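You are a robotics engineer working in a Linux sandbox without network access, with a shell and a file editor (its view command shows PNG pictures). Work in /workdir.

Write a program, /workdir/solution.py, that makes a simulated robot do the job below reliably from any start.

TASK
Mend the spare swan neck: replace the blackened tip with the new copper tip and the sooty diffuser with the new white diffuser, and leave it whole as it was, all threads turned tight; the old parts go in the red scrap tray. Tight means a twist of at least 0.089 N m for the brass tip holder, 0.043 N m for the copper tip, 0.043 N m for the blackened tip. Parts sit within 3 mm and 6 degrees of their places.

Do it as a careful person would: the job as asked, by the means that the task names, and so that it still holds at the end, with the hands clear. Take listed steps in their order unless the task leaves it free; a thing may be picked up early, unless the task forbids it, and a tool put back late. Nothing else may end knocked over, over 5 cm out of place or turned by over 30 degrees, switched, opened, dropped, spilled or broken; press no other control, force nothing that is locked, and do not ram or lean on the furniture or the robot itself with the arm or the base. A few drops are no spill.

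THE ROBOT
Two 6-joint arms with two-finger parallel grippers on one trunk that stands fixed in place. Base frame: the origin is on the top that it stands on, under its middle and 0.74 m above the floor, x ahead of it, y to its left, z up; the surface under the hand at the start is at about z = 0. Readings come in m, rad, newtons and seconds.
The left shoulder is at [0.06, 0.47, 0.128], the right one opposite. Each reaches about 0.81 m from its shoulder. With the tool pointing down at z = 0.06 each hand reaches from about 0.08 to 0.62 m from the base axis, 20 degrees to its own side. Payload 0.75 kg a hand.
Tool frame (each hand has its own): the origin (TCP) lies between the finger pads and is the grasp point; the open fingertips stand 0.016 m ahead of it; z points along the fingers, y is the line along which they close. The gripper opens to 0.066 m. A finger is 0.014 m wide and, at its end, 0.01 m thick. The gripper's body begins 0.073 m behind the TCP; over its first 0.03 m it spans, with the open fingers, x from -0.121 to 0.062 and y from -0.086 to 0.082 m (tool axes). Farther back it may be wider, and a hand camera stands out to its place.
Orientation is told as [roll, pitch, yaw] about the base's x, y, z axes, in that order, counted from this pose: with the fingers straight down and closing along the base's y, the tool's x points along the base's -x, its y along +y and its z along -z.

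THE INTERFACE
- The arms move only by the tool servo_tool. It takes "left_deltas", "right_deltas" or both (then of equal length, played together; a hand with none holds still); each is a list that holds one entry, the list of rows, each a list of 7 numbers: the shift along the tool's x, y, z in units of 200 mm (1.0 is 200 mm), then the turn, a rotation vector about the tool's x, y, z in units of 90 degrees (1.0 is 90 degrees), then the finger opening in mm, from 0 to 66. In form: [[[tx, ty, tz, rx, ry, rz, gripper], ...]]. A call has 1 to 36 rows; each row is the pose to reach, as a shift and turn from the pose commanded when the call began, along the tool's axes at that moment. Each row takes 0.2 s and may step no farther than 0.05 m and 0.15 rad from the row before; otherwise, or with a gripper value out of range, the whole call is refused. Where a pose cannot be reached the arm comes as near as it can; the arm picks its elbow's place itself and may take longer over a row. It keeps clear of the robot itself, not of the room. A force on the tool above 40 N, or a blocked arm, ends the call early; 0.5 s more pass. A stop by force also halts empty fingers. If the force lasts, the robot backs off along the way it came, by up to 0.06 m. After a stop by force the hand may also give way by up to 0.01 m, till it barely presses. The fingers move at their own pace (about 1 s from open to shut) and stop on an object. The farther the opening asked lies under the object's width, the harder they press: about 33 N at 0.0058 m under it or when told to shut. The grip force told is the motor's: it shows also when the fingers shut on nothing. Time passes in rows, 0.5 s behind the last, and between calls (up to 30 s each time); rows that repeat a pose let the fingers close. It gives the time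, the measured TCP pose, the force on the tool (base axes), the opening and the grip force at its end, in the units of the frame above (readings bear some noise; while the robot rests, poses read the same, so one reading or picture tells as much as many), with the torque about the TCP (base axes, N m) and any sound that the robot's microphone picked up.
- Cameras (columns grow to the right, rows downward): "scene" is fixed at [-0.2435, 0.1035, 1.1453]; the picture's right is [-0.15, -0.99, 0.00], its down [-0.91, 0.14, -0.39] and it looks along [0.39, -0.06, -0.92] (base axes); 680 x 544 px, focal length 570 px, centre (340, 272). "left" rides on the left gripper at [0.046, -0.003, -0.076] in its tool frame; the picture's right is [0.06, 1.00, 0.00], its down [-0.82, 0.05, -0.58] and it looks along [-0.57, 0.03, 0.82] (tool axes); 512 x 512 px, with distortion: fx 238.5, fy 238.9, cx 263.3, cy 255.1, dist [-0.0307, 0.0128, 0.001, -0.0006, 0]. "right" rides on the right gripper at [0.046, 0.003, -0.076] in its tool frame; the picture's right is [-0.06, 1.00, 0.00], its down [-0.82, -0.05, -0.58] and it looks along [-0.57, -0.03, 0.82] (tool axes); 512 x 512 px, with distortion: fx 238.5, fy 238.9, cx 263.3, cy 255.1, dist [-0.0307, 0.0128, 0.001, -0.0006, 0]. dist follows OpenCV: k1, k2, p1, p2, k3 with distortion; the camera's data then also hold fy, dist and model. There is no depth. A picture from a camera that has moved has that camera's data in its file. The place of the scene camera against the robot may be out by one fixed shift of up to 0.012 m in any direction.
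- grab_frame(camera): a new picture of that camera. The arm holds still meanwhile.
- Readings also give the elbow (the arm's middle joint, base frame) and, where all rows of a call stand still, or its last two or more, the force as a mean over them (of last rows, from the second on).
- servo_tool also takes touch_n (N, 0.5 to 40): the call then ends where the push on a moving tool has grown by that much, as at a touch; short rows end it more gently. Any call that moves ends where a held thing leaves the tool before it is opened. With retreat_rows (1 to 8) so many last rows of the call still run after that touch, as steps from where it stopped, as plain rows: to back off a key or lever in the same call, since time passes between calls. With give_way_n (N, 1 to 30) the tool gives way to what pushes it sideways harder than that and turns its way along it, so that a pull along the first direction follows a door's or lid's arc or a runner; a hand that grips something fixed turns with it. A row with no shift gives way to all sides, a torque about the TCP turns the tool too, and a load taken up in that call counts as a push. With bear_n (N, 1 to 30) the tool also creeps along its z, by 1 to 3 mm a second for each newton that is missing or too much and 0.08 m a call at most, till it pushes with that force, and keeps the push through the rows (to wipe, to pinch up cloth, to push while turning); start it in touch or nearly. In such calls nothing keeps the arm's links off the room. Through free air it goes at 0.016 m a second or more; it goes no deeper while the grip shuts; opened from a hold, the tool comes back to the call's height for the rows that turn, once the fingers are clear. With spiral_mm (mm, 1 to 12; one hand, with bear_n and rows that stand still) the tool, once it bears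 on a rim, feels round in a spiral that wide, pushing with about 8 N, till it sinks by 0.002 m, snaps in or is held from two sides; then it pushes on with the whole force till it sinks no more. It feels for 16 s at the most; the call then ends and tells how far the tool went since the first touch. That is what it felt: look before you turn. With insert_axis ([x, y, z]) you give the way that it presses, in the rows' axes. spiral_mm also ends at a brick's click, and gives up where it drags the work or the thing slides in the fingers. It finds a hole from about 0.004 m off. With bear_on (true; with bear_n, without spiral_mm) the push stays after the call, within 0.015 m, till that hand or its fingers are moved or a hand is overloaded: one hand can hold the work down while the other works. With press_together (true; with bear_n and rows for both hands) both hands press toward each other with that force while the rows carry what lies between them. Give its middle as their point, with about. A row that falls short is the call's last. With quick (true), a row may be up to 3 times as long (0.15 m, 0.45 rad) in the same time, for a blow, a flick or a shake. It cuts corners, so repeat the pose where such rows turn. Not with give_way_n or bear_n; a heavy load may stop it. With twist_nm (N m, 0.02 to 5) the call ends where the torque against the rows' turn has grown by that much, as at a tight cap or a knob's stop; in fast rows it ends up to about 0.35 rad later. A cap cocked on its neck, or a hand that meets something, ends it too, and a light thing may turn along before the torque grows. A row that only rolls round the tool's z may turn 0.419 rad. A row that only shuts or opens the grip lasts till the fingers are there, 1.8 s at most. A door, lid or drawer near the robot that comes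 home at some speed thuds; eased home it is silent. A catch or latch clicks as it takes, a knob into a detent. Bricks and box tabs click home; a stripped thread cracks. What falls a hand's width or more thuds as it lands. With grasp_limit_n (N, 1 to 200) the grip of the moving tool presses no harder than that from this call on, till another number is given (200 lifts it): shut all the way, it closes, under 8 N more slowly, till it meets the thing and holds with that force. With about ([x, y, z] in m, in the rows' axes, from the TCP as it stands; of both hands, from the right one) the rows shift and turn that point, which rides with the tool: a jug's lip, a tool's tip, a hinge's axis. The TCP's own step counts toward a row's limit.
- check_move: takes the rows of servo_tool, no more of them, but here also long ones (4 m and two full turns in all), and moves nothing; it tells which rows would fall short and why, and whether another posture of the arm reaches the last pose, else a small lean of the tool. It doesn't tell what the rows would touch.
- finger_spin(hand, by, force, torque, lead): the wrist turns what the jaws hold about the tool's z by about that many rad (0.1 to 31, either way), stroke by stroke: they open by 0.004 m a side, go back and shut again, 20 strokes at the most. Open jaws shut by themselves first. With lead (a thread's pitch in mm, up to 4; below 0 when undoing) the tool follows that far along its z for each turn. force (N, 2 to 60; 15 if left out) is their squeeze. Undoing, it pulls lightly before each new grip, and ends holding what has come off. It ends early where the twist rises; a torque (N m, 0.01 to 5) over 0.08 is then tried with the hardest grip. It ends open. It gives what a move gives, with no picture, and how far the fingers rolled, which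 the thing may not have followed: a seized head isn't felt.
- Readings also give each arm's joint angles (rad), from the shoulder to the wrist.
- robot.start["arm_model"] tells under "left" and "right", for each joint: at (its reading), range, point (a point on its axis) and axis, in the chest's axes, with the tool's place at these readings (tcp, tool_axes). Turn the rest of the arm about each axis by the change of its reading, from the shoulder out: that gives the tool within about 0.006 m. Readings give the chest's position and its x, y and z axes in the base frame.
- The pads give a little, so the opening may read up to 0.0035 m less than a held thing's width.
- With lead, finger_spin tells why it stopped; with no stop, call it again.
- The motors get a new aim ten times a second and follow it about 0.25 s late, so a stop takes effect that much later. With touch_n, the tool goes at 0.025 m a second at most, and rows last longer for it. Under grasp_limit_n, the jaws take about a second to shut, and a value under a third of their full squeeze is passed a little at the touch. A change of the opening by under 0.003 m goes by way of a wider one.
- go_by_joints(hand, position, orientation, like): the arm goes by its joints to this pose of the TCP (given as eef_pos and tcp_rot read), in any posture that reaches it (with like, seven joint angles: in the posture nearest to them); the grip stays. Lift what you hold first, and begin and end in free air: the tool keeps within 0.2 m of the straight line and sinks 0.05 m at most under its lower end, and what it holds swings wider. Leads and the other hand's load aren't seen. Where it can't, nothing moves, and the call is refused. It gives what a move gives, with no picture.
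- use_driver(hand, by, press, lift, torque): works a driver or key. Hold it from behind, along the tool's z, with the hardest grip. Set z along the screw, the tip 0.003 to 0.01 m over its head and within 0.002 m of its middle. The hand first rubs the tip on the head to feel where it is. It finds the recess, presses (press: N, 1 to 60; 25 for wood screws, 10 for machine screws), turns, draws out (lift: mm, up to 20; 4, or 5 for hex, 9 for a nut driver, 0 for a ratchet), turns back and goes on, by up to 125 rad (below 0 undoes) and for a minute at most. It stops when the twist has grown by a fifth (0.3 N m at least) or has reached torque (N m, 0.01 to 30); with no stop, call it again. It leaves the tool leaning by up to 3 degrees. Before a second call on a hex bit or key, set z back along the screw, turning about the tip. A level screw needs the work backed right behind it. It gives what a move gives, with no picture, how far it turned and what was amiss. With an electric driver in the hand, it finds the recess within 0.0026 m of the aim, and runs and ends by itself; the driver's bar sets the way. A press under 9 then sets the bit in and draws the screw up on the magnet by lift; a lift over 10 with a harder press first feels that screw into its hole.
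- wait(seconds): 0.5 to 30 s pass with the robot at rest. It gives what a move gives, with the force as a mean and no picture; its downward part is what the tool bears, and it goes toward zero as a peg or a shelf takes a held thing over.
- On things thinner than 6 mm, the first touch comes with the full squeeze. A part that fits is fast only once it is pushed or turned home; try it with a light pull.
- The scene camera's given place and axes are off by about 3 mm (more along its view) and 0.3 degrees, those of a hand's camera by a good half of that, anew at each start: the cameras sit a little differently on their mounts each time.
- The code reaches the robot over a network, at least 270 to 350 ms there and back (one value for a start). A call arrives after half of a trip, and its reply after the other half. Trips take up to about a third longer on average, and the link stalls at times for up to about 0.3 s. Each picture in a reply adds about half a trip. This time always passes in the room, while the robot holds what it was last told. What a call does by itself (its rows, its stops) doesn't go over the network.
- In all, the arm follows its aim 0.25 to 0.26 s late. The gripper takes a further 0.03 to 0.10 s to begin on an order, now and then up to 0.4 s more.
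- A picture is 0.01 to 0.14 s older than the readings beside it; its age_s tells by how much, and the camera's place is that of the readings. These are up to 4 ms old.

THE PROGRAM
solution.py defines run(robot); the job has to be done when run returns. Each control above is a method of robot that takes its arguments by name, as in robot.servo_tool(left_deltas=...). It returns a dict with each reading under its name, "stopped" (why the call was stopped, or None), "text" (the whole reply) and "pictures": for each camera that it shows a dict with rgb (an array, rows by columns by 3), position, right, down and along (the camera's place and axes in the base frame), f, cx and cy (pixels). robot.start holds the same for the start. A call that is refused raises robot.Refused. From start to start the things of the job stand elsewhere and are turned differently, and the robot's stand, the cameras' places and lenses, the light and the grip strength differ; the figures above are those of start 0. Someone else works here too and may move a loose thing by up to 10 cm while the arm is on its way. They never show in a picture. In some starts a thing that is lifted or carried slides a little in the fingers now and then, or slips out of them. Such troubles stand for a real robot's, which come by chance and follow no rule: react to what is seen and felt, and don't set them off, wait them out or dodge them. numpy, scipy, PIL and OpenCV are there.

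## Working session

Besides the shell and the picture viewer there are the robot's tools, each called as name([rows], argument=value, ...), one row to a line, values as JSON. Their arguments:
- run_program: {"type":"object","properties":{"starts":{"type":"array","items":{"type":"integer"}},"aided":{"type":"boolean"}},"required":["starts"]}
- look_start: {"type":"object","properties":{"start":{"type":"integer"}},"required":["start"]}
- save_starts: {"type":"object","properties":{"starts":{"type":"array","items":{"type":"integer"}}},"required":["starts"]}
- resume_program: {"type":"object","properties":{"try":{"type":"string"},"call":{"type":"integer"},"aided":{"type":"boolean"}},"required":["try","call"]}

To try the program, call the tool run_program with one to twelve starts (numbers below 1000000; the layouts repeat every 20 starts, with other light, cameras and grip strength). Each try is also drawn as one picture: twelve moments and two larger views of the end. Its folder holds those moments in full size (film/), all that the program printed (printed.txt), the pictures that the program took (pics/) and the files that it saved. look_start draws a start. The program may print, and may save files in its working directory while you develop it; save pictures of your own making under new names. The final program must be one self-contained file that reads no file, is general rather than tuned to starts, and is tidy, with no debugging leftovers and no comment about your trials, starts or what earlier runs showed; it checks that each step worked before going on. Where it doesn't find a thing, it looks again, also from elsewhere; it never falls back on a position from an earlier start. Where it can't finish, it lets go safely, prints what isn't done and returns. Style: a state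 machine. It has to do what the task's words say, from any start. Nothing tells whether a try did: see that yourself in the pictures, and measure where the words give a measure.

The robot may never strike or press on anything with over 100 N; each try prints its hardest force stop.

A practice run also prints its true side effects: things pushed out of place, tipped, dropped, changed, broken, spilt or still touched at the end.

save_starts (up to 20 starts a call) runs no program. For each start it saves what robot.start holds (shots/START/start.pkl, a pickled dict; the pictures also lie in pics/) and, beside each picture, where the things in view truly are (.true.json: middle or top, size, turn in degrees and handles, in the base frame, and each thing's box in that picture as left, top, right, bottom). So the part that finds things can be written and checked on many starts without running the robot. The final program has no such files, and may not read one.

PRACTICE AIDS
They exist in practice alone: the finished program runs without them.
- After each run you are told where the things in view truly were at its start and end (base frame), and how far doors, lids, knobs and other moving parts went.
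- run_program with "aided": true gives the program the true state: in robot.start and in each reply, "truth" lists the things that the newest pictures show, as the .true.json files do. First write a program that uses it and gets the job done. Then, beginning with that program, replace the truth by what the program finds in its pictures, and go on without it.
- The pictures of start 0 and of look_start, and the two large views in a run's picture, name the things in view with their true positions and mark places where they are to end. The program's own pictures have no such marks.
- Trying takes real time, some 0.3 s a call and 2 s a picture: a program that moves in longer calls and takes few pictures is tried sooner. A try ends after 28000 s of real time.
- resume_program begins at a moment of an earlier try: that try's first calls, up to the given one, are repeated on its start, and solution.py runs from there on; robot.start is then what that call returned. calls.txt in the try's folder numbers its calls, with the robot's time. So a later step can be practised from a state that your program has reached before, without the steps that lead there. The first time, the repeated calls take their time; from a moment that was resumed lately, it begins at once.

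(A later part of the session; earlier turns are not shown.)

```bash
cd /workdir; sed -n 290,315p src/h_job.py; cat src/g_bench.py src/e_arm.py; cat dev/t62.py
```

```text
        return sorted((roll for roll in rolls if abs(roll) < 2.85), key=lambda roll: abs(roll - near))

    def standing_grips(self):
        """Stances that take the standing part, each with its drawback."""
        part = self.part
        heights = part.grip + np.array([0, .006, .012] if part.shape is TIP else [0])
        for roll, lean, aside, height in grid(self.rolls(0), [0, -.2, -.35, -.5], [0, .0045, -.0045], heights):
            cost = abs(roll) * (1 - 30 * lean) - 20 * lean + 1500 * abs(aside) + 1000 * (height - part.grip)
            yield cost, self.arm.stance(apply(part.place, UP * (height - .011)), roll, lean, (aside, 0, .011))

    def lying_grips(self):
        """Stances that take the lying part: at a slant from its top end, or else from above or end to end."""
        arm, part, shape = self.arm, self.part, self.part.shape
        height = .017 - shape.radius

        def stance(along, yaw, lean, ahead, bank=0.):
            yaw += bearing(part.place[:3, 2])
            lift = height + (shape.radius + .014) * abs(bank)
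            point = apply(part.place, UP * along) + turn(UP * yaw) @ [ahead, 0, lift]
            return arm.stance(point, np.clip(wrapped(arm.azimuth(point) - yaw), -2.95, 2.95), lean, bank=bank)

        if self.goal != self.scrap:
            yield 0, stance(max(part.grip - .005, .026), np.pi, SLANT, 0)
        shares, banks = ([.1, .3, .5, .7, .88], span(.44, .22)) if shape is SHROUD else ([.3, .5, .7], span(.16, .16))
        for yaw, skew, share, lean, bank in grid([0, np.pi], span(.25, .25), shares, [-.55, -.3, 0, .3, .65], banks):
            cost = 5 + 20 * abs(skew) + 8 * abs(share - .5) + 5 * abs(lean) + .25 * abs(bank) / shape.radius
# ------------------------------------------------------------------------------------------- bench

ON_NECK, LOOSE, HELD, LOST, SCRAPPED = 'on the neck', 'loose', 'in the hand', 'lost', 'in the tray'
WALL, SIDE = .6, -.8  # the most x and the least y that the hand goes to
SCREEN = Box([-.5, -1.5, .25], [.31, -.735, 1.])  # it hangs close beside the table


class Part:
    """`seat` is the height of its foot on the neck and `entry` the height at which the foot first meets
    its mate. `grip` is the height of the TCP over the foot, `width` what the fingers read on it, and
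    `twist` the torque that it is turned to."""

    def __init__(self, name, shape, colour, site, seat, entry, grip, width, pitch=0., twist=0.):
        self.name, self.shape, self.colour, self.site = name, shape, colour, site
        self.seat, self.entry, self.grip, self.width = seat, entry, grip, width
        self.pitch, self.twist = pitch, twist
        self.level = seat  # the height of its foot while it is on the neck
        self.place = None  # the pose of its foot: in the base frame, or in the tool frame while it is held

    def width_for(self, tool):
        """What the fingers read on it in this pose: its width, or its length where they take it end to end."""
        endwise = self.site == LOOSE and abs(self.place[:3, 2] @ tool[:3, 1]) > .7
        return self.shape.top - .001 if endwise else self.width


def hand_points(opening):
    """Points on the gripper and the wrist in the tool frame, and the room that each should have."""
    back, across, out, side = grid(np.arange(0, .09, .005), [-1, 0, 1], [0, 1], [-1, 1]).T
    fingers = np.c_[across * (.007 + .22 * back), side * (opening / 2 + out * (.01 + .45 * back)), .016 - back]
    rail = grid(np.linspace(-.04, .035, 6), np.linspace(-.086, .086, 13), [-.073, -.092, -.11])
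    cameras = grid(np.linspace(-.121, .062, 14), span(.033, .0165), [-.073, -.092, -.11, -.14])
    body = np.r_[rail, cameras, grid(span(.06, .03), span(.06, .03), [-.17, -.2, -.23, -.26])]
    return np.r_[fingers, body], np.r_[.0015 + .08 * back, np.full(len(body), .008)]


class Bench:
    """What is known of the things on the table."""

    def __init__(self):
        tip = dict(seat=.164, entry=.168, grip=.025, width=.0085, pitch=.001, twist=.1)
        diffuser = dict(seat=.128, entry=.15, grip=.0205, width=.0182)
        self.old_diffuser = Part('sooty diffuser', DIFFUSER, is_dark, ON_NECK, **diffuser)
        self.new_diffuser = Part('white diffuser', DIFFUSER, is_white, LOOSE, **diffuser)
        self.holder = Part('tip holder', HOLDER, is_brass, ON_NECK, .144, .149, .023, .0136, .00125, .165)
        self.old_tip = Part('blackened tip', TIP, is_dark, ON_NECK, **tip)
        self.new_tip = Part('copper tip', TIP, is_copper, LOOSE, **tip)
        self.shroud = Part('shroud', SHROUD, is_warm, ON_NECK, .112, .144, .053, .0266)
        self.parts = self.old_diffuser, self.new_diffuser, self.holder, self.old_tip, self.new_tip, self.shroud
        self.neck = self.board = self.tray = self.leaflet = None
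        self.scrap_area = 0.  # how much of the tray's floor the old parts cover

    def place(self, part):
        """The pose of a part that is not in the hand. The holder's flats face along its y."""
        return self.neck @ pose(UP * part.level, turn(UP * np.pi / 2)) if part.site == ON_NECK else part.place

    def seat_is_taken(self, part):
        return any(other is not part and other.shape is part.shape and other.site == ON_NECK for other in self.parts)

    def stack(self):
        parts = [part for part in self.parts if part.site == ON_NECK]
        if self.shroud in parts:
            parts = [self.shroud]
        return Stack((NECK, 0), *[(part.shape, part.level) for part in parts])

    def summit(self):
        return self.neck[2, 3] + self.stack().top

    def ground(self, points):
        """The points under these on which a part can rest: on the table, the board, the plate or in the tray."""
        level = np.full(points.shape[:-1], self.board[2, 3])
        for box, place, height in ((BOARD, self.board, .02), (PLATE, self.neck, .02), (TRAY, self.tray, .004)):
            local = apply(inv(place), points) * [1, 1, 0] + UP * box.middle[2] / 2
            level[box.distance(local) < 0] += height
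        return points * [1, 1, 0] + level[..., None] * UP

    def tiles(self):
        """Patches of all the points that a part may rest on, in front of the leaflet and beside it."""
        middles = grid(np.arange(-.025, .6, .05), np.arange(-.725, .3, .05), [0])
        middles = middles[LEAFLET.distance(apply(inv(self.leaflet), middles)) > -.005]
        return self.ground(middles[:, None] + grid(span(.025, .0025), span(.025, .0025), [0]))

    def distance(self, points, without=None):
        """How far each point is from the nearest thing on the table."""
        boxes = [(PLATE, self.neck), (CLAMP, self.neck), (TUBE, self.neck), (NECK.bounds, self.neck),
                 (BOARD, self.board), (TRAY, self.tray), (LEAFLET, self.leaflet)]
        for part in self.parts:
            if part is not without and part.site in (ON_NECK, LOOSE):
                boxes.append((part.shape.bounds, self.place(part)))
        return np.min([box.distance(apply(inv(place), points)) for box, place in boxes if place is not None], 0)

    def room(self, tool, opening, without=None):
        """How much room the hand has to spare in this pose. It is to stay over the table."""
        points, needed = hand_points(opening)
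        points = apply(tool, points)
        x, y, z = points.T
        gaps = self.distance(points, without), z - self.board[2, 3] + .002, WALL - x, y - SIDE, SCREEN.distance(points)
        return (np.min(gaps, 0) - needed).min()


class Trouble(Exception):
    """A step has not worked."""


class Slipped(Trouble):
    """The part has left the fingers."""


class Arm:
    """The right arm. Its targets are joint readings; `stance` gives them for a true pose of the tool."""

    def __init__(self, robot):
        self.robot, self.reply, self.chain = robot, robot.start, Chain(robot.start)
        self.opening = 66.
        self.command = None  # the joints last commanded, unknown after a stop
        self.least_width = 0.  # fingers that read less than this have lost their part

    @property
    def joints(self):
        return read_joints(self.chain, self.reply)

    @property
    def tool(self):
        return self.chain.true_pose(self.joints)

    @property
    def width(self):
        return self.reply['right_width']

    def azimuth(self, point):
        return bearing(point - self.chain.shoulder)

    def stance(self, point, roll=0., lean=0., held=(0, 0, 0), bank=0.):
        """Puts `held`, a point of the tool frame, at `point`. The fingers point down, rolled clockwise out
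        of the arm's plane, leaning forward (away from the camera) and banked to one side."""
        azimuth = self.azimuth(point)
        rotation = turn(UP * (azimuth - roll)) @ turn([bank, 0, 0]) @ turn([0, -lean, 0]) @ FINGERS_DOWN
        target = pose(point - rotation @ held, rotation)
        return self.chain.joints_for(target, np.array([azimuth, .2, 1.4, 0, 1.5, roll]))

    def offset(self, joints, shift):
        return self.chain.joints_for(shifted(self.chain.true_pose(joints), shift), joints)

    def line(self, start, end, step):
        """Joints along a straight line of the tool, in steps that one row can take."""
        joints = np.r_[start[:5], 0]
        first, last = self.chain.forward(joints), self.chain.forward(np.r_[end[:5], 0])
        shift, swing, roll = last[:3, 3] - first[:3, 3], turn_between(first, last), end[5] - start[5]
        count = int(np.ceil(max(1, norm(shift) / step, (norm(swing) + abs(roll)) / .11)))
        path = []
        for share in np.arange(1, count + 1) / count:
            joints = self.chain.solve(pose(first[:3, 3] + share * shift, turn(share * swing) @ first[:3, :3]), joints)
            path.append(joints + ROLL * (start[5] + share * roll))
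        return path

    def rows(self, path):
        if self.command is None:
            self.relax()
        origin, rows, last = inv(self.chain.forward(self.command)), [], np.zeros(3)
        for joints in path:
            move = origin @ self.chain.forward(joints)
            short = turn_between(np.eye(3), move)
            last = min(short, short - FULL_TURN * unit(short), key=lambda vector: norm(vector - last))
            rows.append(np.r_[move[:3, 3] / .2, last / (np.pi / 2), self.opening].tolist())
        return [rows]

    def reaches(self, *targets):
        """Whether the arm can go through these targets without meeting the robot or the end of a joint."""
        path, start = [], self.joints
        for target in targets:
            leg, start = self.line(start, target, .03), target
            path += leg[::-1][::len(leg) // 5 + 1][::-1]
        commands = [joints - self.chain.lag(joints)[0] for joints in path]
        return 'every row is in reach' in self.robot.check_move(right_deltas=self.rows(commands))['text']

    def relax(self):
        """Commands the pose that the arm is in, so that it presses on nothing."""
        command = self.joints - self.chain.lag(self.joints)[0]
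        tool = self.chain.forward(command)
        self.reply = self.robot.go_by_joints(
            hand='right', position=tool[:3, 3].tolist(), like=np.insert(command, 2, 0).tolist(),
            orientation=Rotation.from_matrix(tool[:3, :3] @ FINGERS_DOWN).as_euler('xyz').tolist())
        self.command = command

    def play(self, path, **limits):
        """Sends these commands, and tells whether they ran to their end."""
        for first in range(0, len(path), 36):
            part = path[first:first + 36]
            self.reply = self.robot.servo_tool(right_deltas=self.rows(part), **limits)
            stop = self.reply['stopped']
            short = [float(shift) + float(angle) / 10
                     for shift, angle in re.findall(r'short by ([\d.]+) m and ([\d.]+) rad', self.reply['text'])]
            self.command = None if stop or short else part[-1]
            if self.least_width and (self.width < self.least_width or 'left the tool' in (stop or '')):
                raise Slipped('the part has slipped out of the fingers')
            if max(short, default=0) > .006 or stop and not limits:
                raise Trouble(f'the arm was held up ({stop or "out of reach"})')
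            if stop:
                return False
        return True

    def fingers(self, opening):
        """Opens the fingers to so many metres; 0 grips with the whole force."""
        self.opening, self.least_width = opening * 1000, 0.
        self.reply = self.robot.servo_tool(right_deltas=[[[0.] * 6 + [self.opening]] * 2])
        if self.reply['stopped']:
            self.command = None

    def glide(self, target, step=.028, **limits):
        """Goes straight to a target, leading each joint by its sag and its friction."""
        previous, sense, path = self.joints, np.zeros(6), []
        for joints in self.line(previous, target, step):
            sense, previous = np.clip(sense + np.clip((joints - previous) / .002, -1, 1), -1, 1), joints
            sag, friction = self.chain.lag(joints)
            path.append(joints - sag + sense * friction)
        return self.play(path if limits else path + [path[-1]] * 2 + [target - sag], **limits)

    def settle(self, target, step=.01, strict=True):
        """Repeats a glide till the tool rests within a fraction of a millimetre of the target, aiming beyond it
        where a joint sticks. Unless `strict`, some millimetres will do where it comes no nearer."""
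        beyond = np.zeros(6)
        for attempt in range(12 if strict else 5):
            self.glide(target + beyond, step)
            miss = self.tool[:3, 3] - self.chain.true_pose(target)[:3, 3]
            if norm(miss * [1, 1, .6]) < .0006 + .00005 * attempt:
                return
            if attempt > 1:
                beyond = np.clip(beyond + .4 * (target - self.joints), -.01, .01)
        if strict or norm(miss) > .005:
            raise Trouble('the hand does not come to its place')

    def backed(self, joints, height):
        """The stance that lies so much higher, back along the fingers if they lean."""
        along = self.chain.true_pose(joints)[:3, 2]
        return self.offset(joints, height * (UP if along[2] < -.99 else along / min(along[2], -.5)))

    def rise(self, height, step=.01):
        self.glide(self.backed(self.joints, height), step)

    def roll(self, angle, rise=0., rate=.14, **limits):
        """Turns the tool clockwise about its own axis, which stays where it was commanded."""
        if self.command is None:
            self.relax()
        change = self.offset(self.command, UP * rise) - self.command + ROLL * angle
        count = int(np.ceil(max(1, abs(angle) / rate)))
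        return self.play([self.command + change * (row + 1) / count for row in range(count)], **limits)


from rp import *
R=Run('049_start248');j=R.job;b=j.bench;a=j.arm;j.surveyed=True;a.reply=R.reply(598);a.reaches=lambda *a:True
for p in b.parts: p.site=LOST
class Stop(Exception): pass
def tr(q): print('   view',q,a.chain.true_pose(q)[:3,3]);raise Stop
j.travel=tr;j.part=b.shroud;j.goal=j.mount
for c,yaw in (([.207,-.667],3.14),([.207,-.667],1.57),([.207,-.667],-1.57),([.15,-.69],0),([.3,-.69],.7),([.45,-.68],0),([.52,-.5],0),([.52,-.5],1.5),([.56,-.4],1.5),([.1,-.65],.3),([.02,-.62],.3),([.18,-.45],1.5),([.17,-.53],1.)):
    P=shifted(SHROUD.lying(yaw),np.r_[c,b.board[2,3]]);print(c,yaw)
    try: print('   confirm',j.confirm(P))
    except Stop: pass
    j.part.site,j.part.place=LOOSE,P;j.grips=[]
    try: g,h,o=j.choose_grip();G=a.chain.true_pose(g);print('   grip',g,G[:3,2],'%.1f %.1f'%(1e3*b.room(G,o,j.part),1e3*j.room_along([*j.route(h),g][-3:],o)))
    except Trouble as e: print('   ',e)
```

```bash
cd /workdir; cat src/a_geometry.py src/b_shapes.py src/d_chain.py src/f_sight.py
```

```text
"""Mend the spare swan neck: a new diffuser and a new tip go in, the old ones into the scrap tray.

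The right arm does all the work. It first calibrates itself on the neck's base plate and the spares
board, finds every part by fitting its outline to the hand camera's pictures, and then runs through
the states of `Job`. Lengths are in metres, angles in radians, poses are 4 x 4 matrices.
"""
import itertools
import re

import cv2
import numpy as np
from scipy.spatial.transform import Rotation

# ---------------------------------------------------------------------------------------- geometry

inv = np.linalg.inv
norm = np.linalg.norm
FULL_TURN = 2 * np.pi
UP = np.array([0., 0., 1.])
FINGERS_DOWN = np.diag([-1., 1., -1.])


def pose(position=(0, 0, 0), rotation=None):
    matrix = np.eye(4)
    matrix[:3, 3] = position
    if rotation is not None:
        matrix[:3, :3] = rotation
    return matrix


def turn(vector):
    return cv2.Rodrigues(np.array(vector, float))[0]


def turn_between(start, end):
    """The rotation vector, in the outer axes, that takes one orientation to another."""
    return Rotation.from_matrix(end[:3, :3] @ start[:3, :3].T).as_rotvec()


def nudge(six):
    return pose(six[:3], turn(six[3:]))


def on_table(x, y, yaw=0.):
    return pose([x, y, 0], turn(UP * yaw))


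def shifted(matrix, shift):
    return pose(matrix[:3, 3] + shift, matrix[:3, :3])


def apply(matrix, points):
    return np.asarray(points) @ matrix[:3, :3].T + matrix[:3, 3]


def unit(vectors):
    return vectors / (norm(vectors, axis=-1, keepdims=True) + 1e-12)


def bearing(vector):
    return np.arctan2(vector[1], vector[0])


def wrapped(angle):
    return (angle + np.pi) % FULL_TURN - np.pi


def is_upright(place):
    return place[2, 2] > .9


def squared_up(axes):
    left, _, right = np.linalg.svd(np.array(axes, float).T)
    return left @ right


def grid(*axes):
    return np.stack(np.meshgrid(*axes, indexing='ij'), -1).reshape(-1, len(axes))


def span(half, step):
    return np.arange(-round(half / step), round(half / step) + 1) * step


def robust_fit(residuals, start, spread, mean=0., rounds=5, scale=.4):
    """Gauss-Newton with Cauchy weights on pixel residuals and a Gaussian prior on the unknowns."""
    x, spread = np.array(start, float), np.array(spread, float)
    for _ in range(rounds):
        errors = residuals(x)
        slopes = np.stack([residuals(x + step * 1e-4) - errors for step in np.diag(spread)], 1) * 1e4
        weights = 1 / (1 + (errors / scale) ** 2)
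        normal = slopes.T @ (slopes * weights[:, None]) + np.eye(len(x))
        x -= spread * np.linalg.solve(normal, slopes.T @ (errors * weights) + (x - mean) / spread)
    return x


# ------------------------------------------------------------------------------------------ shapes
# A shape tells the edges that an eye at a given place sees: points, tangents and outward directions.
# `tint` is the mix of red, green and blue that rises from the shape to its surroundings, if one does.


class Box:
    def __init__(self, low, high, tint=None, colour=None):
        self.low, self.high, self.tint, self.colour = np.array(low), np.array(high), tint, colour
        self.middle = np.r_[(self.low + self.high)[:2] / 2, self.high[2]]

    def distance(self, points):
        return np.maximum(self.low - points, points - self.high).max(-1)

    def edges(self, eye):
        found = []
        for along in range(3):
            a, b = (along + 1) % 3, (along + 2) % 3
            for sign_a, sign_b in grid([-1, 1], [-1, 1]):
                outward = np.eye(3)[a] * sign_a + np.eye(3)[b] * sign_b
                corner = np.where(outward > 0, self.high, self.low)
                facing = (eye - corner) * outward > 0
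                if facing[a] != facing[b]:
                    steps = np.arange(.003, (self.high - self.low)[along] - .002, .0025)[:, None]
                    tangent = np.eye(3)[along]
                    found.append(np.broadcast_arrays(corner + steps * tangent, tangent, outward))
        return np.concatenate(found, 1)


class Lathe:
    """A turned shape about z. `profile` lists (radius, height) in mm, up the outside and down the
    bore; `rims` are the corners that show as edges and `walls` the stretches whose outline does."""
    tint = None

    def __init__(self, profile, rims, walls):
        self.profile, self.rims, self.walls = np.array(profile) / 1000, rims, walls
        self.radius, self.top = self.profile.max(0)
        self.bounds = Box([-self.radius, -self.radius, 0], [self.radius, self.radius, self.top])
        self.hull = np.r_[self.hoop(1, 0), self.hoop(1, self.top)]
        self.body = np.r_[self.hoop(.6, .4 * self.top), self.hoop(.75, .9 * self.top)]

    def hoop(self, share, height):
        angles = np.linspace(0, 2 * np.pi, 12, endpoint=False)
        return share * self.radius * np.stack([np.cos(angles), np.sin(angles), 0 * angles], 1) + height * UP

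    def flanks(self, eye):
        """Points that show just beside the shape, to its left and right."""
        side, height = grid([-1, 1], [.1, .3, .5, .7, .9]).T[..., None]
        return side * unit(np.cross(UP, eye)) * (self.radius + .005) + height * self.top * UP

    def lying(self, yaw):
        """Its pose on its side, with its middle over the origin and its top toward `yaw`."""
        return pose(UP * self.radius, turn(UP * yaw)) @ pose([-self.top / 2, 0, 0], turn([0, np.pi / 2, 0]))

    def edges(self, eye):
        found = []
        for radius, height in self.profile[list(self.rims)]:
            angles = np.linspace(0, 2 * np.pi, int(max(12, radius / .0002)), endpoint=False)
            radial = np.stack([np.cos(angles), np.sin(angles), 0 * angles], 1)
            found.append([radius * radial + height * UP, np.cross(UP, radial), radial])
        for wall in self.walls:
            (r0, z0), (r1, z1) = self.profile[wall:wall + 2]
            taper = (r1 - r0) / (z1 - z0)
            cosine = (r0 + taper * (eye[2] - z0)) / max(norm(eye[:2]), 1e-6)
            for side in (-1, 1) if abs(cosine) < .9 else ():
                angle = np.arctan2(eye[1], eye[0]) + side * np.arccos(cosine)
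                radial = np.array([np.cos(angle), np.sin(angle), 0])
                tangent = taper * radial + UP
                steps = np.arange(.001, z1 - z0, .002)[:, None]
                found.append(np.broadcast_arrays(r0 * radial + z0 * UP + steps * tangent, tangent, radial))
        found = np.concatenate(found, 1)
        return found[:, ~self.hides(found[0], eye)]

    def hides(self, points, eye, margin=-.0001):
        """Whether the line of sight to each point passes through the shape's material."""
        sight = points[:, None] + unit(eye - points)[:, None] * np.geomspace(.001, .2, 40)[:, None]
        radius, height = norm(sight[..., :2], axis=-1) - margin, sight[..., 2]
        inside = np.zeros(radius.shape, bool)
        for (r0, z0), (r1, z1) in zip(self.profile, np.roll(self.profile, -1, 0)):
            if z0 != z1:
                crossed = (height > z0) != (height > z1)
                inside ^= crossed & (radius < r0 + (height - z0) * (r1 - r0) / (z1 - z0))
        return inside.any(1)


class Stack:
    """Turned shapes on one axis, each with the height of its foot."""
    tint = None

    def __init__(self, *layers):
        self.layers = layers
        self.top = max(shape.top + height for shape, height in layers)

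    def edges(self, eye):
        found = []
        for shape, height in self.layers:
            edges = shape.edges(eye - UP * height)
            edges[0] += UP * height
            hidden = np.zeros(edges.shape[1], bool)
            for other, level in self.layers:
                if other is not shape:
                    hidden |= other.hides(edges[0] - UP * level, eye - UP * level)
            found.append(edges[:, ~hidden])
        return np.concatenate(found, 1)


class Fingers:
    """The outline of both fingers as the hand camera sees it, in the tool frame."""
    tint = (1, 1, 1)
    corners = np.array([[15.6, 18.4, -18.], [9.45, 0., 17.25], [-.77, -.12, 16.95], [-17.7, 4.6, -29.25]]) / 1000

    def __init__(self, opening):
        self.sides = [(self.corners + [0, opening / 2, 0]) * [1, sign, 1] for sign in (-1, 1)]

    def edges(self, eye):
        found = []
        for side, sign in zip(self.sides, (-1, 1)):
            outwards = [[1, 0, 1], [0, -sign, 0], [0, -sign, 0]]
            for start, end, outward, count in zip(side, side[1:], outwards, (16, 8, 16)):
                steps = np.linspace(.15, .85, count)[:, None]
                found.append(np.broadcast_arrays(start + steps * (end - start), end - start, outward))
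        return np.concatenate(found, 1)


def is_blue(red, green, blue):
    return (blue > 1.3 * red) & (blue > 1.13 * green) & (blue > .17)


def is_wood(red, green, blue):
    return (red > 1.3 * blue) & (green > 1.15 * blue) & (green > .72 * red) & (red > .15)


def is_red(red, green, blue):
    return (red > 2 * green) & (green < 1.3 * blue) & (red > .2)


def is_copper(red, green, blue):
    return (red > 1.28 * green) & (green > 1.1 * blue) & (red > .18)


def is_brass(red, green, blue):
    return (red > 1.1 * green) & (green > 1.5 * blue)


def is_dark(red, green, blue):
    return red + green + blue < 1.35


def is_white(red, green, blue):
    return (red < 1.15 * blue) & (green > 1.06)


def is_warm(red, green, blue):
    return (red > 1.03 * blue) & (red < 1.2 * blue) & (green > .35)


PLATE = Box([-.095, -.055, .004], [.055, .055, .0195], (2, 0, -1), is_blue)
BOARD = Box([-.0606, -.0407, .003], [.0606, .0407, .019], (-1, 0, 1.7), is_wood)
TRAY = Box([-.063, -.0485, .001], [.063, .0485, .028], (-.7, 1, 0), is_red)
ABOVE_PLATE = np.r_[grid([-.075, -.0625, -.05], [-.012, 0, .012], [.04, .055]),
                    grid([-.03, -.015], [0], [.045]), grid([0], [0], np.arange(.08, .15, .01))]
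ROUND_PLATE = np.r_[grid([-.105, .065], span(.06, .015), [.01]), grid(span(.08, .016) - .02, [-.065, .065], [.01])]

CLAMP = Box([-.11, -.028, 0], [-.035, .028, .062])
TUBE = Box([-.045, -.014, 0], [.014, .014, .128])
LEAFLET = Box([0, -.212, -.05], [.3, .212, .3])

NECK = Lathe([(13.3, 103.5), (13.8, 111.5), (10.5, 112), (10.6, 128.3), (4, 128.3), (3.9, 149), (3.2, 150), (0, 150),
              (0, 103.5)], rims=(0, 1, 2, 3, 6), walls=(0, 2, 4))
DIFFUSER = Lathe([(9.9, 0), (9.85, 16), (4.6, 15.8), (4.6, 0)], rims=(0, 1, 2), walls=(0,))
HOLDER = Lathe([(7, 0), (7, 8), (8, 8), (8, 18), (7, 18), (6.75, 26.2), (3.5, 25.7), (3.5, 0)],
               rims=(0, 5, 6), walls=(0, 4))
TIP = Lathe([(3, 0), (3, 6), (5, 6), (4.85, 25), (3.2, 30), (0, 30), (0, 0)], rims=(0, 2, 4), walls=(0, 2, 3))
SHROUD = Lathe([(13.8, 0), (14, 59), (11.1, 84), (8.5, 84), (11, 59), (11, 0)], rims=(0, 2, 3), walls=(0, 1))


# --------------------------------------------------------------------------------------------- arm

JOINTS = [0, 1, 3, 4, 5, 6]
ROLL = np.eye(6)[5]
BENDING = [-.026, .017]


class Chain:
    """The right arm's kinematics, and how the true tool lies against the one that the motors read."""

    def __init__(self, start):
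        model, chest = start['arm_model']['right'], np.array(start['chest position'])
        self.home = np.array(model['at'])[JOINTS]
        self.points = np.array(model['point'])[JOINTS] + chest
        self.axes = unit(np.array(model['axis'])[JOINTS])
        self.tool = pose(model['tcp'] + chest, squared_up(model['tool_axes']))
        self.shoulder = self.points[1]
        self.errors = np.zeros(8)  # six joint offsets, then how shoulder and elbow bend under the arm's weight

    def links(self, joints):
        """The tool's pose, and a point and the axis of each joint."""
        moved, points, axes = np.eye(4), [], []
        for point, axis, angle in zip(self.points, self.axes, joints - self.home):
            points.append(apply(moved, point))
            axes.append(moved[:3, :3] @ axis)
            rotation = turn(axis * angle)
            moved = moved @ pose(point - rotation @ point, rotation)
        return moved @ self.tool, np.array(points), np.array(axes)

    def forward(self, joints):
        return self.links(joints)[0]

    def solve(self, target, joints):
        for _ in range(30):
            tool, points, axes = self.links(joints)
            slopes = np.r_[np.cross(axes, tool[:3, 3] - points).T, axes.T]
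            step = np.linalg.solve(slopes, np.r_[target[:3, 3] - tool[:3, 3], turn_between(tool, target)])
            joints = joints + step / max(1, abs(step).max() / .4)
            if abs(step).max() < 1e-6:
                break
        return joints

    def levers(self, joints):
        """How far upper arm, forearm and hand each reach out, seen from above."""
        tool, points, axes = self.links(joints)
        return np.diff([points[1], points[2], points[4], tool[:3, 3]], axis=0) @ np.cross(axes[1], UP)

    def bend(self, joints, errors):
        upper, fore, _ = self.levers(joints)
        return errors[:6] + [0, errors[6] * (upper + fore), errors[7] * fore, 0, 0, 0]

    def true_pose(self, joints, errors=None):
        return self.forward(joints + self.bend(joints, self.errors if errors is None else errors))

    def joints_for(self, target, near):
        """The joint readings at which the true tool is at the target."""
        true = self.solve(target, near)
        return true - self.bend(true - self.bend(true, self.errors), self.errors)

    def lag(self, joints):
        """How far the soft joints sag below their command, and how far friction holds them back."""
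        levers = self.levers(joints)
        sag = np.array([0, levers @ [.063, .047, .018], levers @ [0, .021, .008], 0, levers[2] * .025, 0])
        return sag, np.array([.004, .018 + .85 * abs(sag[1]), .015, .004, .008, .005]) / 2


def read_pose(reply):
    return pose(reply['right_eef_pos'], Rotation.from_euler('xyz', reply['right_tcp_rot']).as_matrix() @ FINGERS_DOWN)


def read_joints(chain, reply):
    return chain.solve(read_pose(reply), np.array(reply['right_joint angles'])[JOINTS])


# ------------------------------------------------------------------------------------------- sight


class Sight:
    """The right hand's camera, and the calibration that its pictures give."""

    def __init__(self, arm):
        self.arm = arm
        self.mount = inv(read_pose(arm.reply)) @ camera_pose(arm.reply['pictures']['right'])

    def aim(self, view):
        view.tool = self.arm.chain.true_pose(view.joints)
        view.camera = view.tool @ self.mount
        view.cover_fingers(self.mount)

    def look(self):
        view = View(self.arm.robot.grab_frame(camera='right')['pictures']['right'], self.arm.joints, self.arm.width)
        self.aim(view)
        return view

    def find_mount(self, views):
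        """Finds the camera's place on the tool from where the fingers show."""
        shifts = grid(*[span(.006, .00075)] * 3)
        scores = sum(view.support(self.mount, view.fingers, shifts, 2) for view in views)
        given, x = self.mount, np.r_[-shifts[scores.argmax()] @ self.mount[:3, :3], 0, 0, 0]
        for reach in (4, 3, 2):
            matches = [view.match(given @ nudge(x), view.fingers, reach) for view in views]
            x = robust_fit(lambda y: np.concatenate([match.errors(given @ nudge(y)) for match in matches]),
                           x, [.007] * 3 + [.005] * 3)
        self.mount = given @ nudge(x)

    def calibrate(self, views, neck, board):
        """Fits the arm's errors, the camera's mount and the poses of neck and board to these views."""
        chain, mount, shapes = self.arm.chain, self.mount, (PLATE, BOARD, Stack((NECK, 0), (SHROUD, .112)))
        places, pairs = [], []
        for index, (box, rough) in enumerate(((PLATE, neck), (BOARD, board))):
            spots = [(view, spot_box(view, box, rough[:3, 3] * [1, 1, 0], .09, tilt=.1)) for view in views]
            spots = [(view, place) for view, place in spots if place is not None]
            if len(spots) < 4:
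                raise Trouble('the neck or the board shows in too few pictures')
            way = max((place[:3, 0] for _, place in spots), key=lambda x: sum(x @ place[:3, 0] for _, place in spots))
            spots = [(view, place if place[:3, 0] @ way > 0 else half_turned(box, place)) for view, place in spots]
            pairs += [(index, view.match(view.eye(place), box, 2)) for view, place in spots]
            places.append(on_table(*np.median([place[:2, 3] for _, place in spots], 0), bearing(way)))
        fingers = [view.match(mount, view.fingers, 2) for view in views]

        def unpack(x):
            plate, spares = (place @ nudge(np.insert(y, 3, [0, 0])) for place, y in zip(places, x[14:].reshape(2, 4)))
            cameras = {view: chain.true_pose(view.joints, x[:8]) @ mount @ nudge(x[8:14]) for view in views}
            return (plate, spares, plate), cameras

        def residuals(x):
            poses, cameras = unpack(x)
            return np.concatenate([match.errors(inv(poses[index]) @ cameras[match.view]) for index, match in pairs]
                                  + [match.errors(mount @ nudge(x[8:14])) for match in fingers])

        spread = [.02] + [.15] * 5 + [.003] * 2 + [.006] * 3 + [.009] * 3 + [.15, .15, .01, .6] * 2
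        x = usual = np.r_[np.zeros(6), BENDING, np.zeros(14)]
        for scale in (20, 2):
            x = robust_fit(residuals, x, spread, usual, rounds=3, scale=scale)
        for reach in (4, 3, 2):
            poses, cameras = unpack(x)
            pairs = [(index, view.match(inv(poses[index]) @ cameras[view], shape, reach))
                     for view in views for index, shape in enumerate(shapes)]
            x = robust_fit(residuals, x, spread, usual, rounds=2, scale=reach / 5)
        poses, cameras = unpack(x)
        for index in range(len(shapes)):
            shares = [match.share(inv(poses[index]) @ cameras[match.view]) for shape, match in pairs if shape == index]
            if np.greater(shares, .4).sum() < 5:
                raise Trouble('the pictures of neck and board do not agree')
        chain.errors, self.mount = x[:8], mount @ nudge(x[8:14])
        for view in views:
            self.aim(view)
        return poses[:2]
```

```bash
cd /workdir; cat src/c_view.py; cat dev/log.py; cat dev/ed.py
```

```text
# ---------------------------------------------------------------------------------------- pictures


def sample(image, pixels):
    flat = np.asarray(pixels, np.float32).reshape(-1, 2)
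    padded = np.resize(flat, (-(-len(flat) // 1024), 1024, 2))
    values = cv2.remap(image, padded, None, cv2.INTER_LINEAR)
    return values.reshape(-1, *image.shape[2:])[:len(flat)].reshape(pixels.shape[:-1] + image.shape[2:])


def camera_pose(picture):
    return pose(picture['position'], squared_up([picture['right'], picture['down'], picture['along']]))


def table_colour(colours):
    """The table is the coolest of the bright, plain surfaces in a picture."""
    bright = colours[colours.sum(1) >= np.percentile(colours.sum(1), 65)]
    plain = bright[bright.max(1) < np.minimum(1.35 * bright.min(1), 253)]
    plain = plain if len(plain) else bright
    warmth = plain[:, 0] / plain[:, 2]
    return np.median(plain[warmth < np.percentile(warmth, 20) + .02], 0)


class View:
    """One picture. Its methods take `eye`, the camera's pose in the frame of what is looked at."""

    def __init__(self, picture, joints, opening):
        self.joints, self.fingers = joints, Fingers(opening)
        self.tool = self.camera = None
        self.focal = np.array([picture['f'], picture.get('fy', picture['f'])])
        self.centre = np.array([picture['cx'], picture['cy']])
        self.lens = np.array(picture.get('dist', np.zeros(5)), float)
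        rgb = picture['rgb'].astype(np.float32) + 2
        rgb /= table_colour(cv2.resize(rgb, None, fx=.125, fy=.125, interpolation=cv2.INTER_AREA).reshape(-1, 3))
        self.rgb = rgb / np.maximum(rgb.mean(-1, keepdims=True) / 1.15, 1)  # the table reads 1; highlights are dimmed
        self.smooth = cv2.GaussianBlur(self.rgb, (0, 0), .9)
        self.clear = np.zeros(rgb.shape[:2], np.float32)
        self.clear[4:-4, 4:-4] = 1

    def eye(self, place):
        return inv(place) @ self.camera

    def cover(self, corners):
        """Leaves a polygon of the picture out of account."""
        covered = cv2.fillPoly(np.zeros(self.clear.shape, np.uint8), [corners.round().astype(np.int32)], 1)
        self.clear[cv2.dilate(covered, np.ones((7, 7))) > 0] = 0

    def cover_fingers(self, mount):
        for side, sign in zip(self.fingers.sides, (-1, 1)):
            outer, tip, heel, inner = self.project(mount, side)
            far = [self.centre[0] + sign * 2000, 900]
            self.cover(np.array([4 * outer - 3 * tip, tip, heel, 4 * inner - 3 * heel, far]))

    def cover_shape(self, eye, shape):
        pixels = self.project(eye, shape.hull)
        self.cover(cv2.convexHull(np.float32(pixels))[:, 0])

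    def mask(self, colour):
        return colour(*np.moveaxis(self.smooth, -1, 0)).astype(np.float32) * self.clear

    def project(self, eye, points):
        local = (points - eye[:3, 3]) @ eye[:3, :3]
        x, y = np.moveaxis(local[..., :2] / np.maximum(local[..., 2:], 1e-3), -1, 0).clip(-2, 2)
        k1, k2, p1, p2, k3 = self.lens
        r = x * x + y * y
        bulge = 1 + r * (k1 + r * (k2 + r * k3))
        bent = [x * bulge + 2 * p1 * x * y + p2 * (r + 2 * x * x),
                y * bulge + 2 * p2 * x * y + p1 * (r + 2 * y * y)]
        return np.stack(bent, -1) * self.focal + self.centre

    def outline(self, eye, shape):
        """The shape's edge points with their pixels and their outward normals in the picture."""
        points, tangents, outward = shape.edges(eye[:3, 3])
        pixels = self.project(eye, points)
        normals = unit(self.project(eye, points + 1e-4 * unit(tangents)) - pixels)[:, ::-1] * [1, -1]
        outward = self.project(eye, points + 1e-4 * outward) - pixels
        return points, pixels, normals * np.where((normals * outward).sum(1) < 0, -1, 1)[:, None]

    def step(self, inner, outer, tint):
        """How strongly two colours differ: in the way that the tint asks for, or else in hue above all."""
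        change = outer - inner
        if tint is None:
            change = 5 * change - 4.15 * change.mean(-1, keepdims=True)
            return norm(change, axis=-1) / (norm(outer + inner, axis=-1) / 2 + .3)
        return change @ unit(np.array(tint, np.float32))

    def support(self, eye, shape, shifts, width=1.3):
        """For each shift of the shape, how well its edges lie on edges of the picture (0 to 1)."""
        points, _, normals = self.outline(eye, shape)
        some = slice(None, None, len(points) // 90 + 1)
        pixels = self.project(eye, points[some] + shifts[:, None])
        inner, outer = (sample(self.smooth, pixels + normals[some] * side) for side in (-width, width))
        strength = self.step(inner, outer, shape.tint).clip(0)
        strength = strength / (strength + .12)
        if isinstance(shape, Fingers):
            return strength.mean(1)
        seen = sample(self.clear, pixels)
        return (strength * seen).sum(1) / np.maximum(seen.sum(1), .6 * seen.shape[1])

    def match(self, eye, shape, reach):
        """Pairs the shape's edge points with the nearest strong edges within `reach` pixels."""
        points, pixels, normals = self.outline(eye, shape)
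        offsets = span(reach + 2.5, .5)
        lines = sample(self.rgb, pixels[:, None] + normals[:, None] * offsets[:, None])
        rises = self.step(lines[:, 3:-7], lines[:, 7:-3], shape.tint)
        best = (rises * (1 - .3 * (offsets[5:-5] / reach) ** 2)).argmax(1)
        rows = np.arange(len(points))
        window = lines[rows[:, None], best[:, None] + np.arange(1, 10)]
        contrast = window[:, 6] - window[:, 2] if shape.tint is None else np.array([shape.tint])
        slope = (np.diff(window, axis=1) * contrast[:, None]).sum(2).clip(0) ** 2
        offset = offsets[best + 5] + slope @ np.arange(-1.75, 2, .5) / (slope.sum(1) + 1e-12)
        found = pixels + normals * offset[:, None]
        seen = (sample(self.clear, pixels) > .9) | isinstance(shape, Fingers)
        good = seen & (rises[rows, best] > .05)
        return Match(self, points[good], found[good], normals[good], max(seen.sum(), len(points) / 2, 1))


class Match:
    """Edge points of a shape, paired with edges in a picture."""

    def __init__(self, view, points, pixels, normals, sought):
        self.view, self.points, self.pixels, self.normals, self.sought = view, points, pixels, normals, sought

    def errors(self, eye):
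        return ((self.view.project(eye, self.points) - self.pixels) * self.normals).sum(1)

    def share(self, eye):
        """The share of the sought edge points that lie on an edge."""
        return (abs(self.errors(eye)) < .8).sum() / self.sought


def fit(views, shape, place, spread, reaches=(3, 2, 1.5), start=np.zeros(6)):
    """Moves a shape, by about `spread` at most, till its outline fits. Gives its pose and its matches."""
    x = start
    for reach in reaches:
        matches = [view.match(view.eye(place @ nudge(x)), shape, reach) for view in views]
        x = robust_fit(lambda y: np.concatenate([match.errors(match.view.eye(place @ nudge(y))) for match in matches]),
                       x, np.add(spread, 1e-6), rounds=3, scale=reach / 5)
    return place @ nudge(x), matches


def locate(views, shape, place, reach, tilt=0.):
    """Searches a box round a place for a shape. Gives its pose and the share of its edges that show there."""
    nearest = min(norm(view.eye(place)[:3, 3] - shape.top * UP) for view in views)
    pixel = nearest / views[0].focal[0]
    shifts = grid(*[span(half, 1.3 * pixel * size) for half, size in zip(reach, (1, 1, 1.5))])
    scores = np.concatenate([sum(view.support(view.eye(place), shape, some) for view in views)
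                             for some in np.array_split(shifts, len(shifts) // 2000 + 1)])
    spread = np.r_[np.divide(reach, 2), np.ones(2) * tilt, 0]
    place, matches = fit(views, shape, place, spread, start=np.r_[shifts[scores.argmax()], 0, 0, 0])
    return place, np.mean([match.share(match.view.eye(place)) for match in matches])


def scan(view, shape, colour, tiles, postures):
    """Searches a picture for a part in any of these postures. `tiles` are patches of points that it may
    rest on. Gives the likeliest poses, each with its share of edges."""
    mask, candidates = view.mask(colour), []
    middles = tiles[:, tiles.shape[1] // 2]
    seen = norm(middles - view.camera[:3, 3], axis=1) < .42
    for (tile, middle), posture in itertools.product(zip(tiles[seen], middles[seen]), postures):
        place = shifted(posture, middle)
        eye, shifts = view.eye(place), (tile - middle) @ place[:3, :3]
        inside, beside = (sample(mask, view.project(eye, shifts[:, None] + points)).mean(1)
                          for points in (shape.body, shape.flanks(eye[:3, 3])))
        likely = inside - .8 * beside > .35
        if likely.any():
            scores = (inside - .8 * beside)[likely] * view.support(eye, shape, shifts[likely])
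            candidates.append((scores.max(), place @ pose(shifts[likely][scores.argmax()])))
    candidates.sort(key=lambda candidate: -candidate[0])
    return [refine([view], shape, place, .003) for _, place in candidates[:5]]


def refine(views, shape, place, reach):
    """Locates a loose part near a place. A tip may perch on the board's edge; a part that lies is tried
    both ways round."""
    depth = .004 if len(views) > 1 else .001
    if is_upright(place):
        perches = shape is TIP and len(views) > 1
        return locate(views, shape, place, (reach, reach, .016 if perches else 1.5 * depth), .05 * perches)
    for box, swing in ((depth, reach, max(reach, shape.top / 5)), 0), ((depth / 2, .002, .004), .08):
        middle = place @ pose(UP * shape.top / 2)
        ways = [middle @ pose(rotation=turn([way + yaw, 0, 0])) @ pose(-UP * shape.top / 2)
                for way, yaw in grid([0, np.pi], span(swing, .08))]
        place, share = max((locate(views, shape, way, box, (.1, .02)) for way in ways), key=lambda result: result[1])
    return place, share


def box_candidates(view, box, around, reach, count=3):
    """The likeliest poses of a box on the table within `reach` of a place, from its colour."""
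    cell, rim = .004, 27
    steps = span(reach + rim * cell, cell)
    cells = (grid(steps, steps, [box.middle[2]]) + around).reshape(len(steps), -1, 3)
    coloured = sample(view.mask(box.colour), view.project(view.camera, cells))
    cells = cells[rim:-rim, rim:-rim]
    offsets, half = grid(*[span(rim * cell, cell)] * 2, [0]), (box.high - box.low) / 2
    yaws, scores = np.radians(np.arange(0, 180, 6)), []
    for yaw in yaws:
        beyond = (abs(offsets @ turn(UP * yaw)) - half)[:, :2].max(1).reshape(2 * rim + 1, -1)
        inside, border = beyond < 0, (beyond > .003) & (beyond < .015)
        kernel = np.float32(inside / inside.sum() - border / border.sum())
        scores.append(cv2.matchTemplate(coloured, kernel, cv2.TM_CCORR))
    scores, found = np.array(scores), []
    while len(found) < count and scores.max() > .3:
        yaw, row, column = np.unravel_index(scores.argmax(), scores.shape)
        found.append(pose(cells[row, column], turn(UP * yaws[yaw])) @ pose(-box.middle))
        scores[:, norm(cells - cells[row, column], axis=-1) < .06] = 0
    return found


def half_turned(box, place):
    return place @ pose(2 * box.middle * [1, 1, 0], turn(UP * np.pi))


def is_drawing(view, plate):
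    """The leaflet has pictures of the plate. They have cream paper round them."""
    pixels = view.project(view.eye(plate), ROUND_PLATE)
    return sample(view.mask(is_warm), pixels).sum() > .27 * sample(view.clear, pixels).sum()


def spot_box(view, box, around, reach, tilt=0.):
    """The pose of a box in one picture, or None. `tilt` allows for a camera whose pose is only roughly known."""
    best, most = None, .53
    for place in box_candidates(view, box, around, reach):
        place, (match,) = fit([view], box, place, [.02, .02, tilt / 8, tilt, tilt, .2], (7, 5, 3, 2))
        share = match.share(view.eye(place))
        if share > most and not (box is PLATE and is_drawing(view, place)):
            best, most = place, share
    if box is PLATE and best is not None:
        blue = view.mask(is_blue)
        ways = best, half_turned(box, best)
        return min(ways, key=lambda way: sample(blue, view.project(view.eye(way), ABOVE_PLATE)).mean())
    return best


def refit_box(view, box, place):
    """Follows a box that has shifted a little at most. Gives its pose and the share of its edges that show."""
    place, (match,) = fit([view], box, place, [.002, .002, 0, 0, 0, .1], (5, 3, 2))
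    return place, match.share(view.eye(place))


def covered_area(view, tray):
    """How much of the tray's inside does not look red, in square metres."""
    cell = .001
    pixels = view.project(view.eye(tray), grid(span(.055, cell), span(.04, cell), [.016]))
    return (sample(view.clear, pixels) - sample(view.mask(is_red), pixels)).sum() * cell ** 2


def spot_leaflet(views):
    """The pose of the leaflet, which leans back behind the work, from where its cream paper ends."""
    foot, side = span(.2, .025), np.arange(.01, .1, .015)
    inside, outside = (np.r_[grid([0], foot, [margin]), grid([0], [margin - .212, .212 - margin], side)]
                       for margin in (.006, -.006))
    shifts, found = grid(np.arange(.25, .45, .005), span(.12, .008) - .06, [0]), []
    masks = [(view, view.mask(is_warm)) for view in views]
    for yaw in span(.35, .035):
        rotation = turn(UP * yaw) @ turn([0, .56, 0])
        scores = sum(sign * sample(mask, view.project(view.camera, shifts[:, None] + points @ rotation.T)).mean(1)
                     for view, mask in masks for points, sign in ((inside, 1), (outside, -1)))
        found.append((scores.max(), pose(shifts[scores.argmax()], rotation)))
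    return max(found, key=lambda result: result[0])[1]




# ---- dev wrapper
import pickle as _pk, traceback as _tb, time as _time
np.set_printoptions(precision=1, suppress=True, linewidth=200)
_LOG, _IMS, _J = [], [], []
_OUT, _print = [], print
def print(*a, **k):
    _OUT.append(' '.join(str(x) for x in a))
    if not _OUT[-1].startswith((' ', 'Done')) or 'thud' in _OUT[-1]: _print(_OUT[-1].strip()[-600:])
class _Rec:
    def __init__(s, r): s.r = r; s.start = r.start; s.Refused = r.Refused; _LOG.append(('start', {}, r.start))
    def __getattr__(s, n):
        def f(**kw):
            o = getattr(s.r, n)(**kw); _LOG.append((n, kw, o))
            for l in o['text'].split('\n'):
                if 'heard' in l or 'sound' in l: print('      [%d] %s' % (len(_LOG) - 1, l[:120]))
            return o
        return f
def _crop(v, sh, P, text, size=320):
    eye = v.eye(P); px = v.outline(eye, sh)[1]
    c = (px.min(0) + px.max(0)) / 2; half = max(14, (px.max(0) - px.min(0)).max() * .65); k = size / (2 * half)
    M = np.array([[k, 0, -(c[0] - half) * k], [0, k, -(c[1] - half) * k]])
    im = cv2.warpAffine(np.clip(v.rgb[..., ::-1] * 200, 0, 255).astype(np.uint8), M, (size, size), flags=cv2.INTER_CUBIC)
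    for q, s in zip(px, sample(v.clear, px)): cv2.circle(im, tuple((M @ np.r_[q, 1] * 16).astype(int)), 10, (0, 255, 0) if s > .9 else (0, 0, 255), -1, cv2.LINE_AA, 4)
    cv2.putText(im, text, (3, 16), 0, .5, (0, 255, 255), 1); _IMS.append(im)
_locate, _FITS = locate, []
def locate(views, shape, place, reach, tilt=0.):
    import sys
    P, share = _locate(views, shape, place, reach, tilt); who = sys._getframe(1).f_code.co_name.replace('<genexpr>', 'refine')
    if who != 'refine' and 'scan' not in [f.name for f in _tb.extract_stack()] and not (who == 'look' and reach[2] != .004 and share < _FITS[-1][5] + .1):
        d = (inv(place) @ P)
        print('    %s [%d] at %s moved %s tilt %s share %.2f' % (who, len(_LOG) - 1, P[:3, 3] * 1000, d[:3, 3] * 1000, np.degrees(P[:2, 2]), share))
        _FITS.append((who, [v.n for v in views], [v.camera for v in views], [n for n in ('TIP', 'HOLDER', 'DIFFUSER', 'SHROUD') if globals()[n] is shape] or [([n for n in ('NECK', 'TIP', 'HOLDER', 'DIFFUSER', 'SHROUD') if globals()[n] is s][0], h) for s, h in shape.layers], P, share, _J[0].sight.mount))
        try: _crop(views[-1], shape, P, '%d %s %.2f' % (len(_LOG) - 1, who, share))
        except Exception as e: print('crop', e)
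    return P, share
_refine = refine
def refine(views, shape, place, reach):
    P, share = _refine(views, shape, place, reach)
    if len(views) > 1:
        print('    refine [%d] at %s moved %s axis %s share %.2f' % (len(_LOG) - 1, P[:3, 3] * 1000, (P - place)[:3, 3] * 1000, P[:3, 2] * 100, share))
        try: _crop(views[-1], shape, P, '%d refine %.2f' % (len(_LOG) - 1, share))
        except Exception as e: print('crop', e)
    return P, share
def _wrap(cls, name, after):
    f = getattr(cls, name)
    def g(s, *a, **k):
        n = len(_LOG); r = f(s, *a, **k); after(s, r, n); return r
    g.__name__ = name; setattr(cls, name, g)
def _truth(part=None):
    T = {}
    for n, kw, o in _LOG:
        for t in o.get('truth', []): T[t['name']] = t
    return ' '.join('%s%s/%d/%d' % (k[:5], np.round(np.array(t['centre']) * 1000).astype(int), t['yaw'], t['tilt']) for k, t in T.items() if 'centre' in t and 'tilt' in t and k[:4] not in ('neck', 'spar') and (part is None or part.name in k))
_SNAP = {}
def _state(s, r, n):
    a = s.arm; _SNAP[len(_LOG) - 1] = _pk.dumps(([(p.site, p.place, p.level) for p in s.bench.parts], s.bench.leaflet, s.bench.scrap_area, s.bench.neck, s.bench.board, s.bench.tray, a.chain.errors, s.sight.mount, len(s.plan), a.opening, a.command, a.least_width, getattr(r, '__name__', None)))
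    print('  [%d] t=%.0f -> %s  tool %s w %.4f %s' % (len(_LOG) - 1, s.arm.reply['clock'], getattr(r, '__name__', r), s.arm.tool[:3, 3] * 1000, s.arm.width, _truth(s.part if getattr(r, '__name__', '') != 'next_step' else None) if getattr(r, '__name__', '') in ('next_step', 'lift', 'grip_loose', 'find') else ''))
for _n in 'survey find grip_mounted grip_loose secure unscrew lift park scrap mount screw check recover stand_up'.split():
    if hasattr(Job, _n): _wrap(Job, _n, _state)
_wrap(Job, 'tighten', lambda s, r, n: print('    tighten', r, ' '.join('%.0f' % (o['right_wrist_torque'][2] * 100) for _, _, o in _LOG[n:])))
_wrap(Job, 'lower', lambda s, r, n: print('    lower left %.1f calls %d' % (r * 1000, len(_LOG) - n), [bool(o['stopped']) for _, _, o in _LOG[n:]]))
_wrap(Job, 'set_down', lambda s, r, n: print('    set_down', [round(o['right_eef_pos'][2] * 1000, 1) for _, _, o in _LOG[n:]], _LOG[-1][2]['right_ft_force']))
_wrap(Job, 'comes_away', lambda s, r, n: print('    pull', r, [round(o['right_eef_pos'][2] * 1000, 1) for _, _, o in _LOG[n - 1:] if 'right_eef_pos' in o]))
_wrap(Job, 'look_at_tray', lambda s, r, n: print('    tray area %.0f' % (r * 1e6), s.bench.tray[:3, 3] * 1000))
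_wrap(Job, 'candidates', lambda s, r, n: print('    candidates [%d]' % (n - 1), [(np.round(p[:3, 3] * 1000).tolist(), np.round(p[:3, 2], 1).tolist()) for p in r[:3]]))
_wrap(Job, 'choose_grip', lambda s, r, n: print('    grip', len(_LOG) - n, np.round(r[0], 2).tolist(), 'z', np.round(s.arm.chain.true_pose(r[0])[:3, 2], 2).tolist(), 'room %.1f' % (1000 * s.bench.room(s.arm.chain.true_pose(r[0]), r[2], s.part))))
_wrap(Arm, 'settle', lambda s, r, n: len(_LOG) - n > 5 and print('    settle', len(_LOG) - n))
_wrap(Sight, 'look', lambda s, r, n: setattr(r, 'n', len(_LOG) - 1))
_wrap(Sight, 'calibrate', lambda s, r, n: print('    errors', np.degrees(s.arm.chain.errors), r[0][:3, 3] * 1000, r[1][:3, 3] * 1000))
def _resume(rec):
    if 'RESUME' not in globals(): return None
    d, k = '/workdir/runs/%s/' % RESUME[0], RESUME[1]; snap = _pk.load(open(d + 'snap.pkl', 'rb')); now = rec.start
    _LOG[:] = _pk.load(open(d + 'log.pkl', 'rb'))[:k + 1]; rec.start = _LOG[0][2]; _SNAP.update({j: v for j, v in snap.items() if j <= k})
    if 'right_eef_pos' in now: _LOG[k] = _LOG[k][:2] + (now,)
    return _pk.loads(snap[k])
def run(robot):
    rec = _Rec(robot); old = _resume(rec)
    job = Job(rec); _J.append(job)
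    if old:
        parts, b.leaflet, b.scrap_area, b.neck, b.board, b.tray, a.chain.errors, job.sight.mount, left, a.opening, a.command, a.least_width, name = (b := job.bench) and (a := job.arm) and old
        for part, (site, place, level) in zip(b.parts, parts): part.site, part.place, part.level = site, place, level
        job.plan.insert(0, (b.new_tip, job.park, 'move tip')); job.plan = job.plan[len(job.plan) - left:]; job.surveyed = True; job.part, job.goal, _ = job.plan[0]
        a.reply = [o for _, _, o in _LOG if 'right_eef_pos' in o][-1]; job.survey = getattr(job, name, None)
    try: globals().get('main', Job.run)(job)
    except Exception: print(_tb.format_exc())
    print('cpu %.0f calls %d pics %d' % (_time.process_time(), len(_LOG), sum(n == 'grab_frame' for n, _, _ in _LOG)))
    open('detail.txt', 'w').write('\n'.join(_OUT) + '\n')
    _pk.dump(_SNAP, open('snap.pkl', 'wb')); _pk.dump((job.arm.chain.errors, job.sight.mount, job.bench.neck, job.bench.board, job.bench.tray, job.bench.leaflet), open('cal.pkl', 'wb'))
    _pk.dump(_LOG, open('log.pkl', 'wb')); _pk.dump(_FITS, open('fits.pkl', 'wb'))
    for k in range(0, len(_IMS), 24):
        ims = _IMS[k:k + 24]; ims += [ims[0] * 0] * (-len(ims) % 6)
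        cv2.imwrite('fits%d.png' % (k // 24), np.vstack([np.hstack(ims[i:i + 6]) for i in range(0, len(ims), 6)]))
def sub(path, *pairs):
    path='/workdir/'+path
    s=open(path).read()
    for a,b in pairs:
        assert s.count(a)==1,(path,a,s.count(a))
        s=s.replace(a,b)
    open(path,'w').write(s)
```

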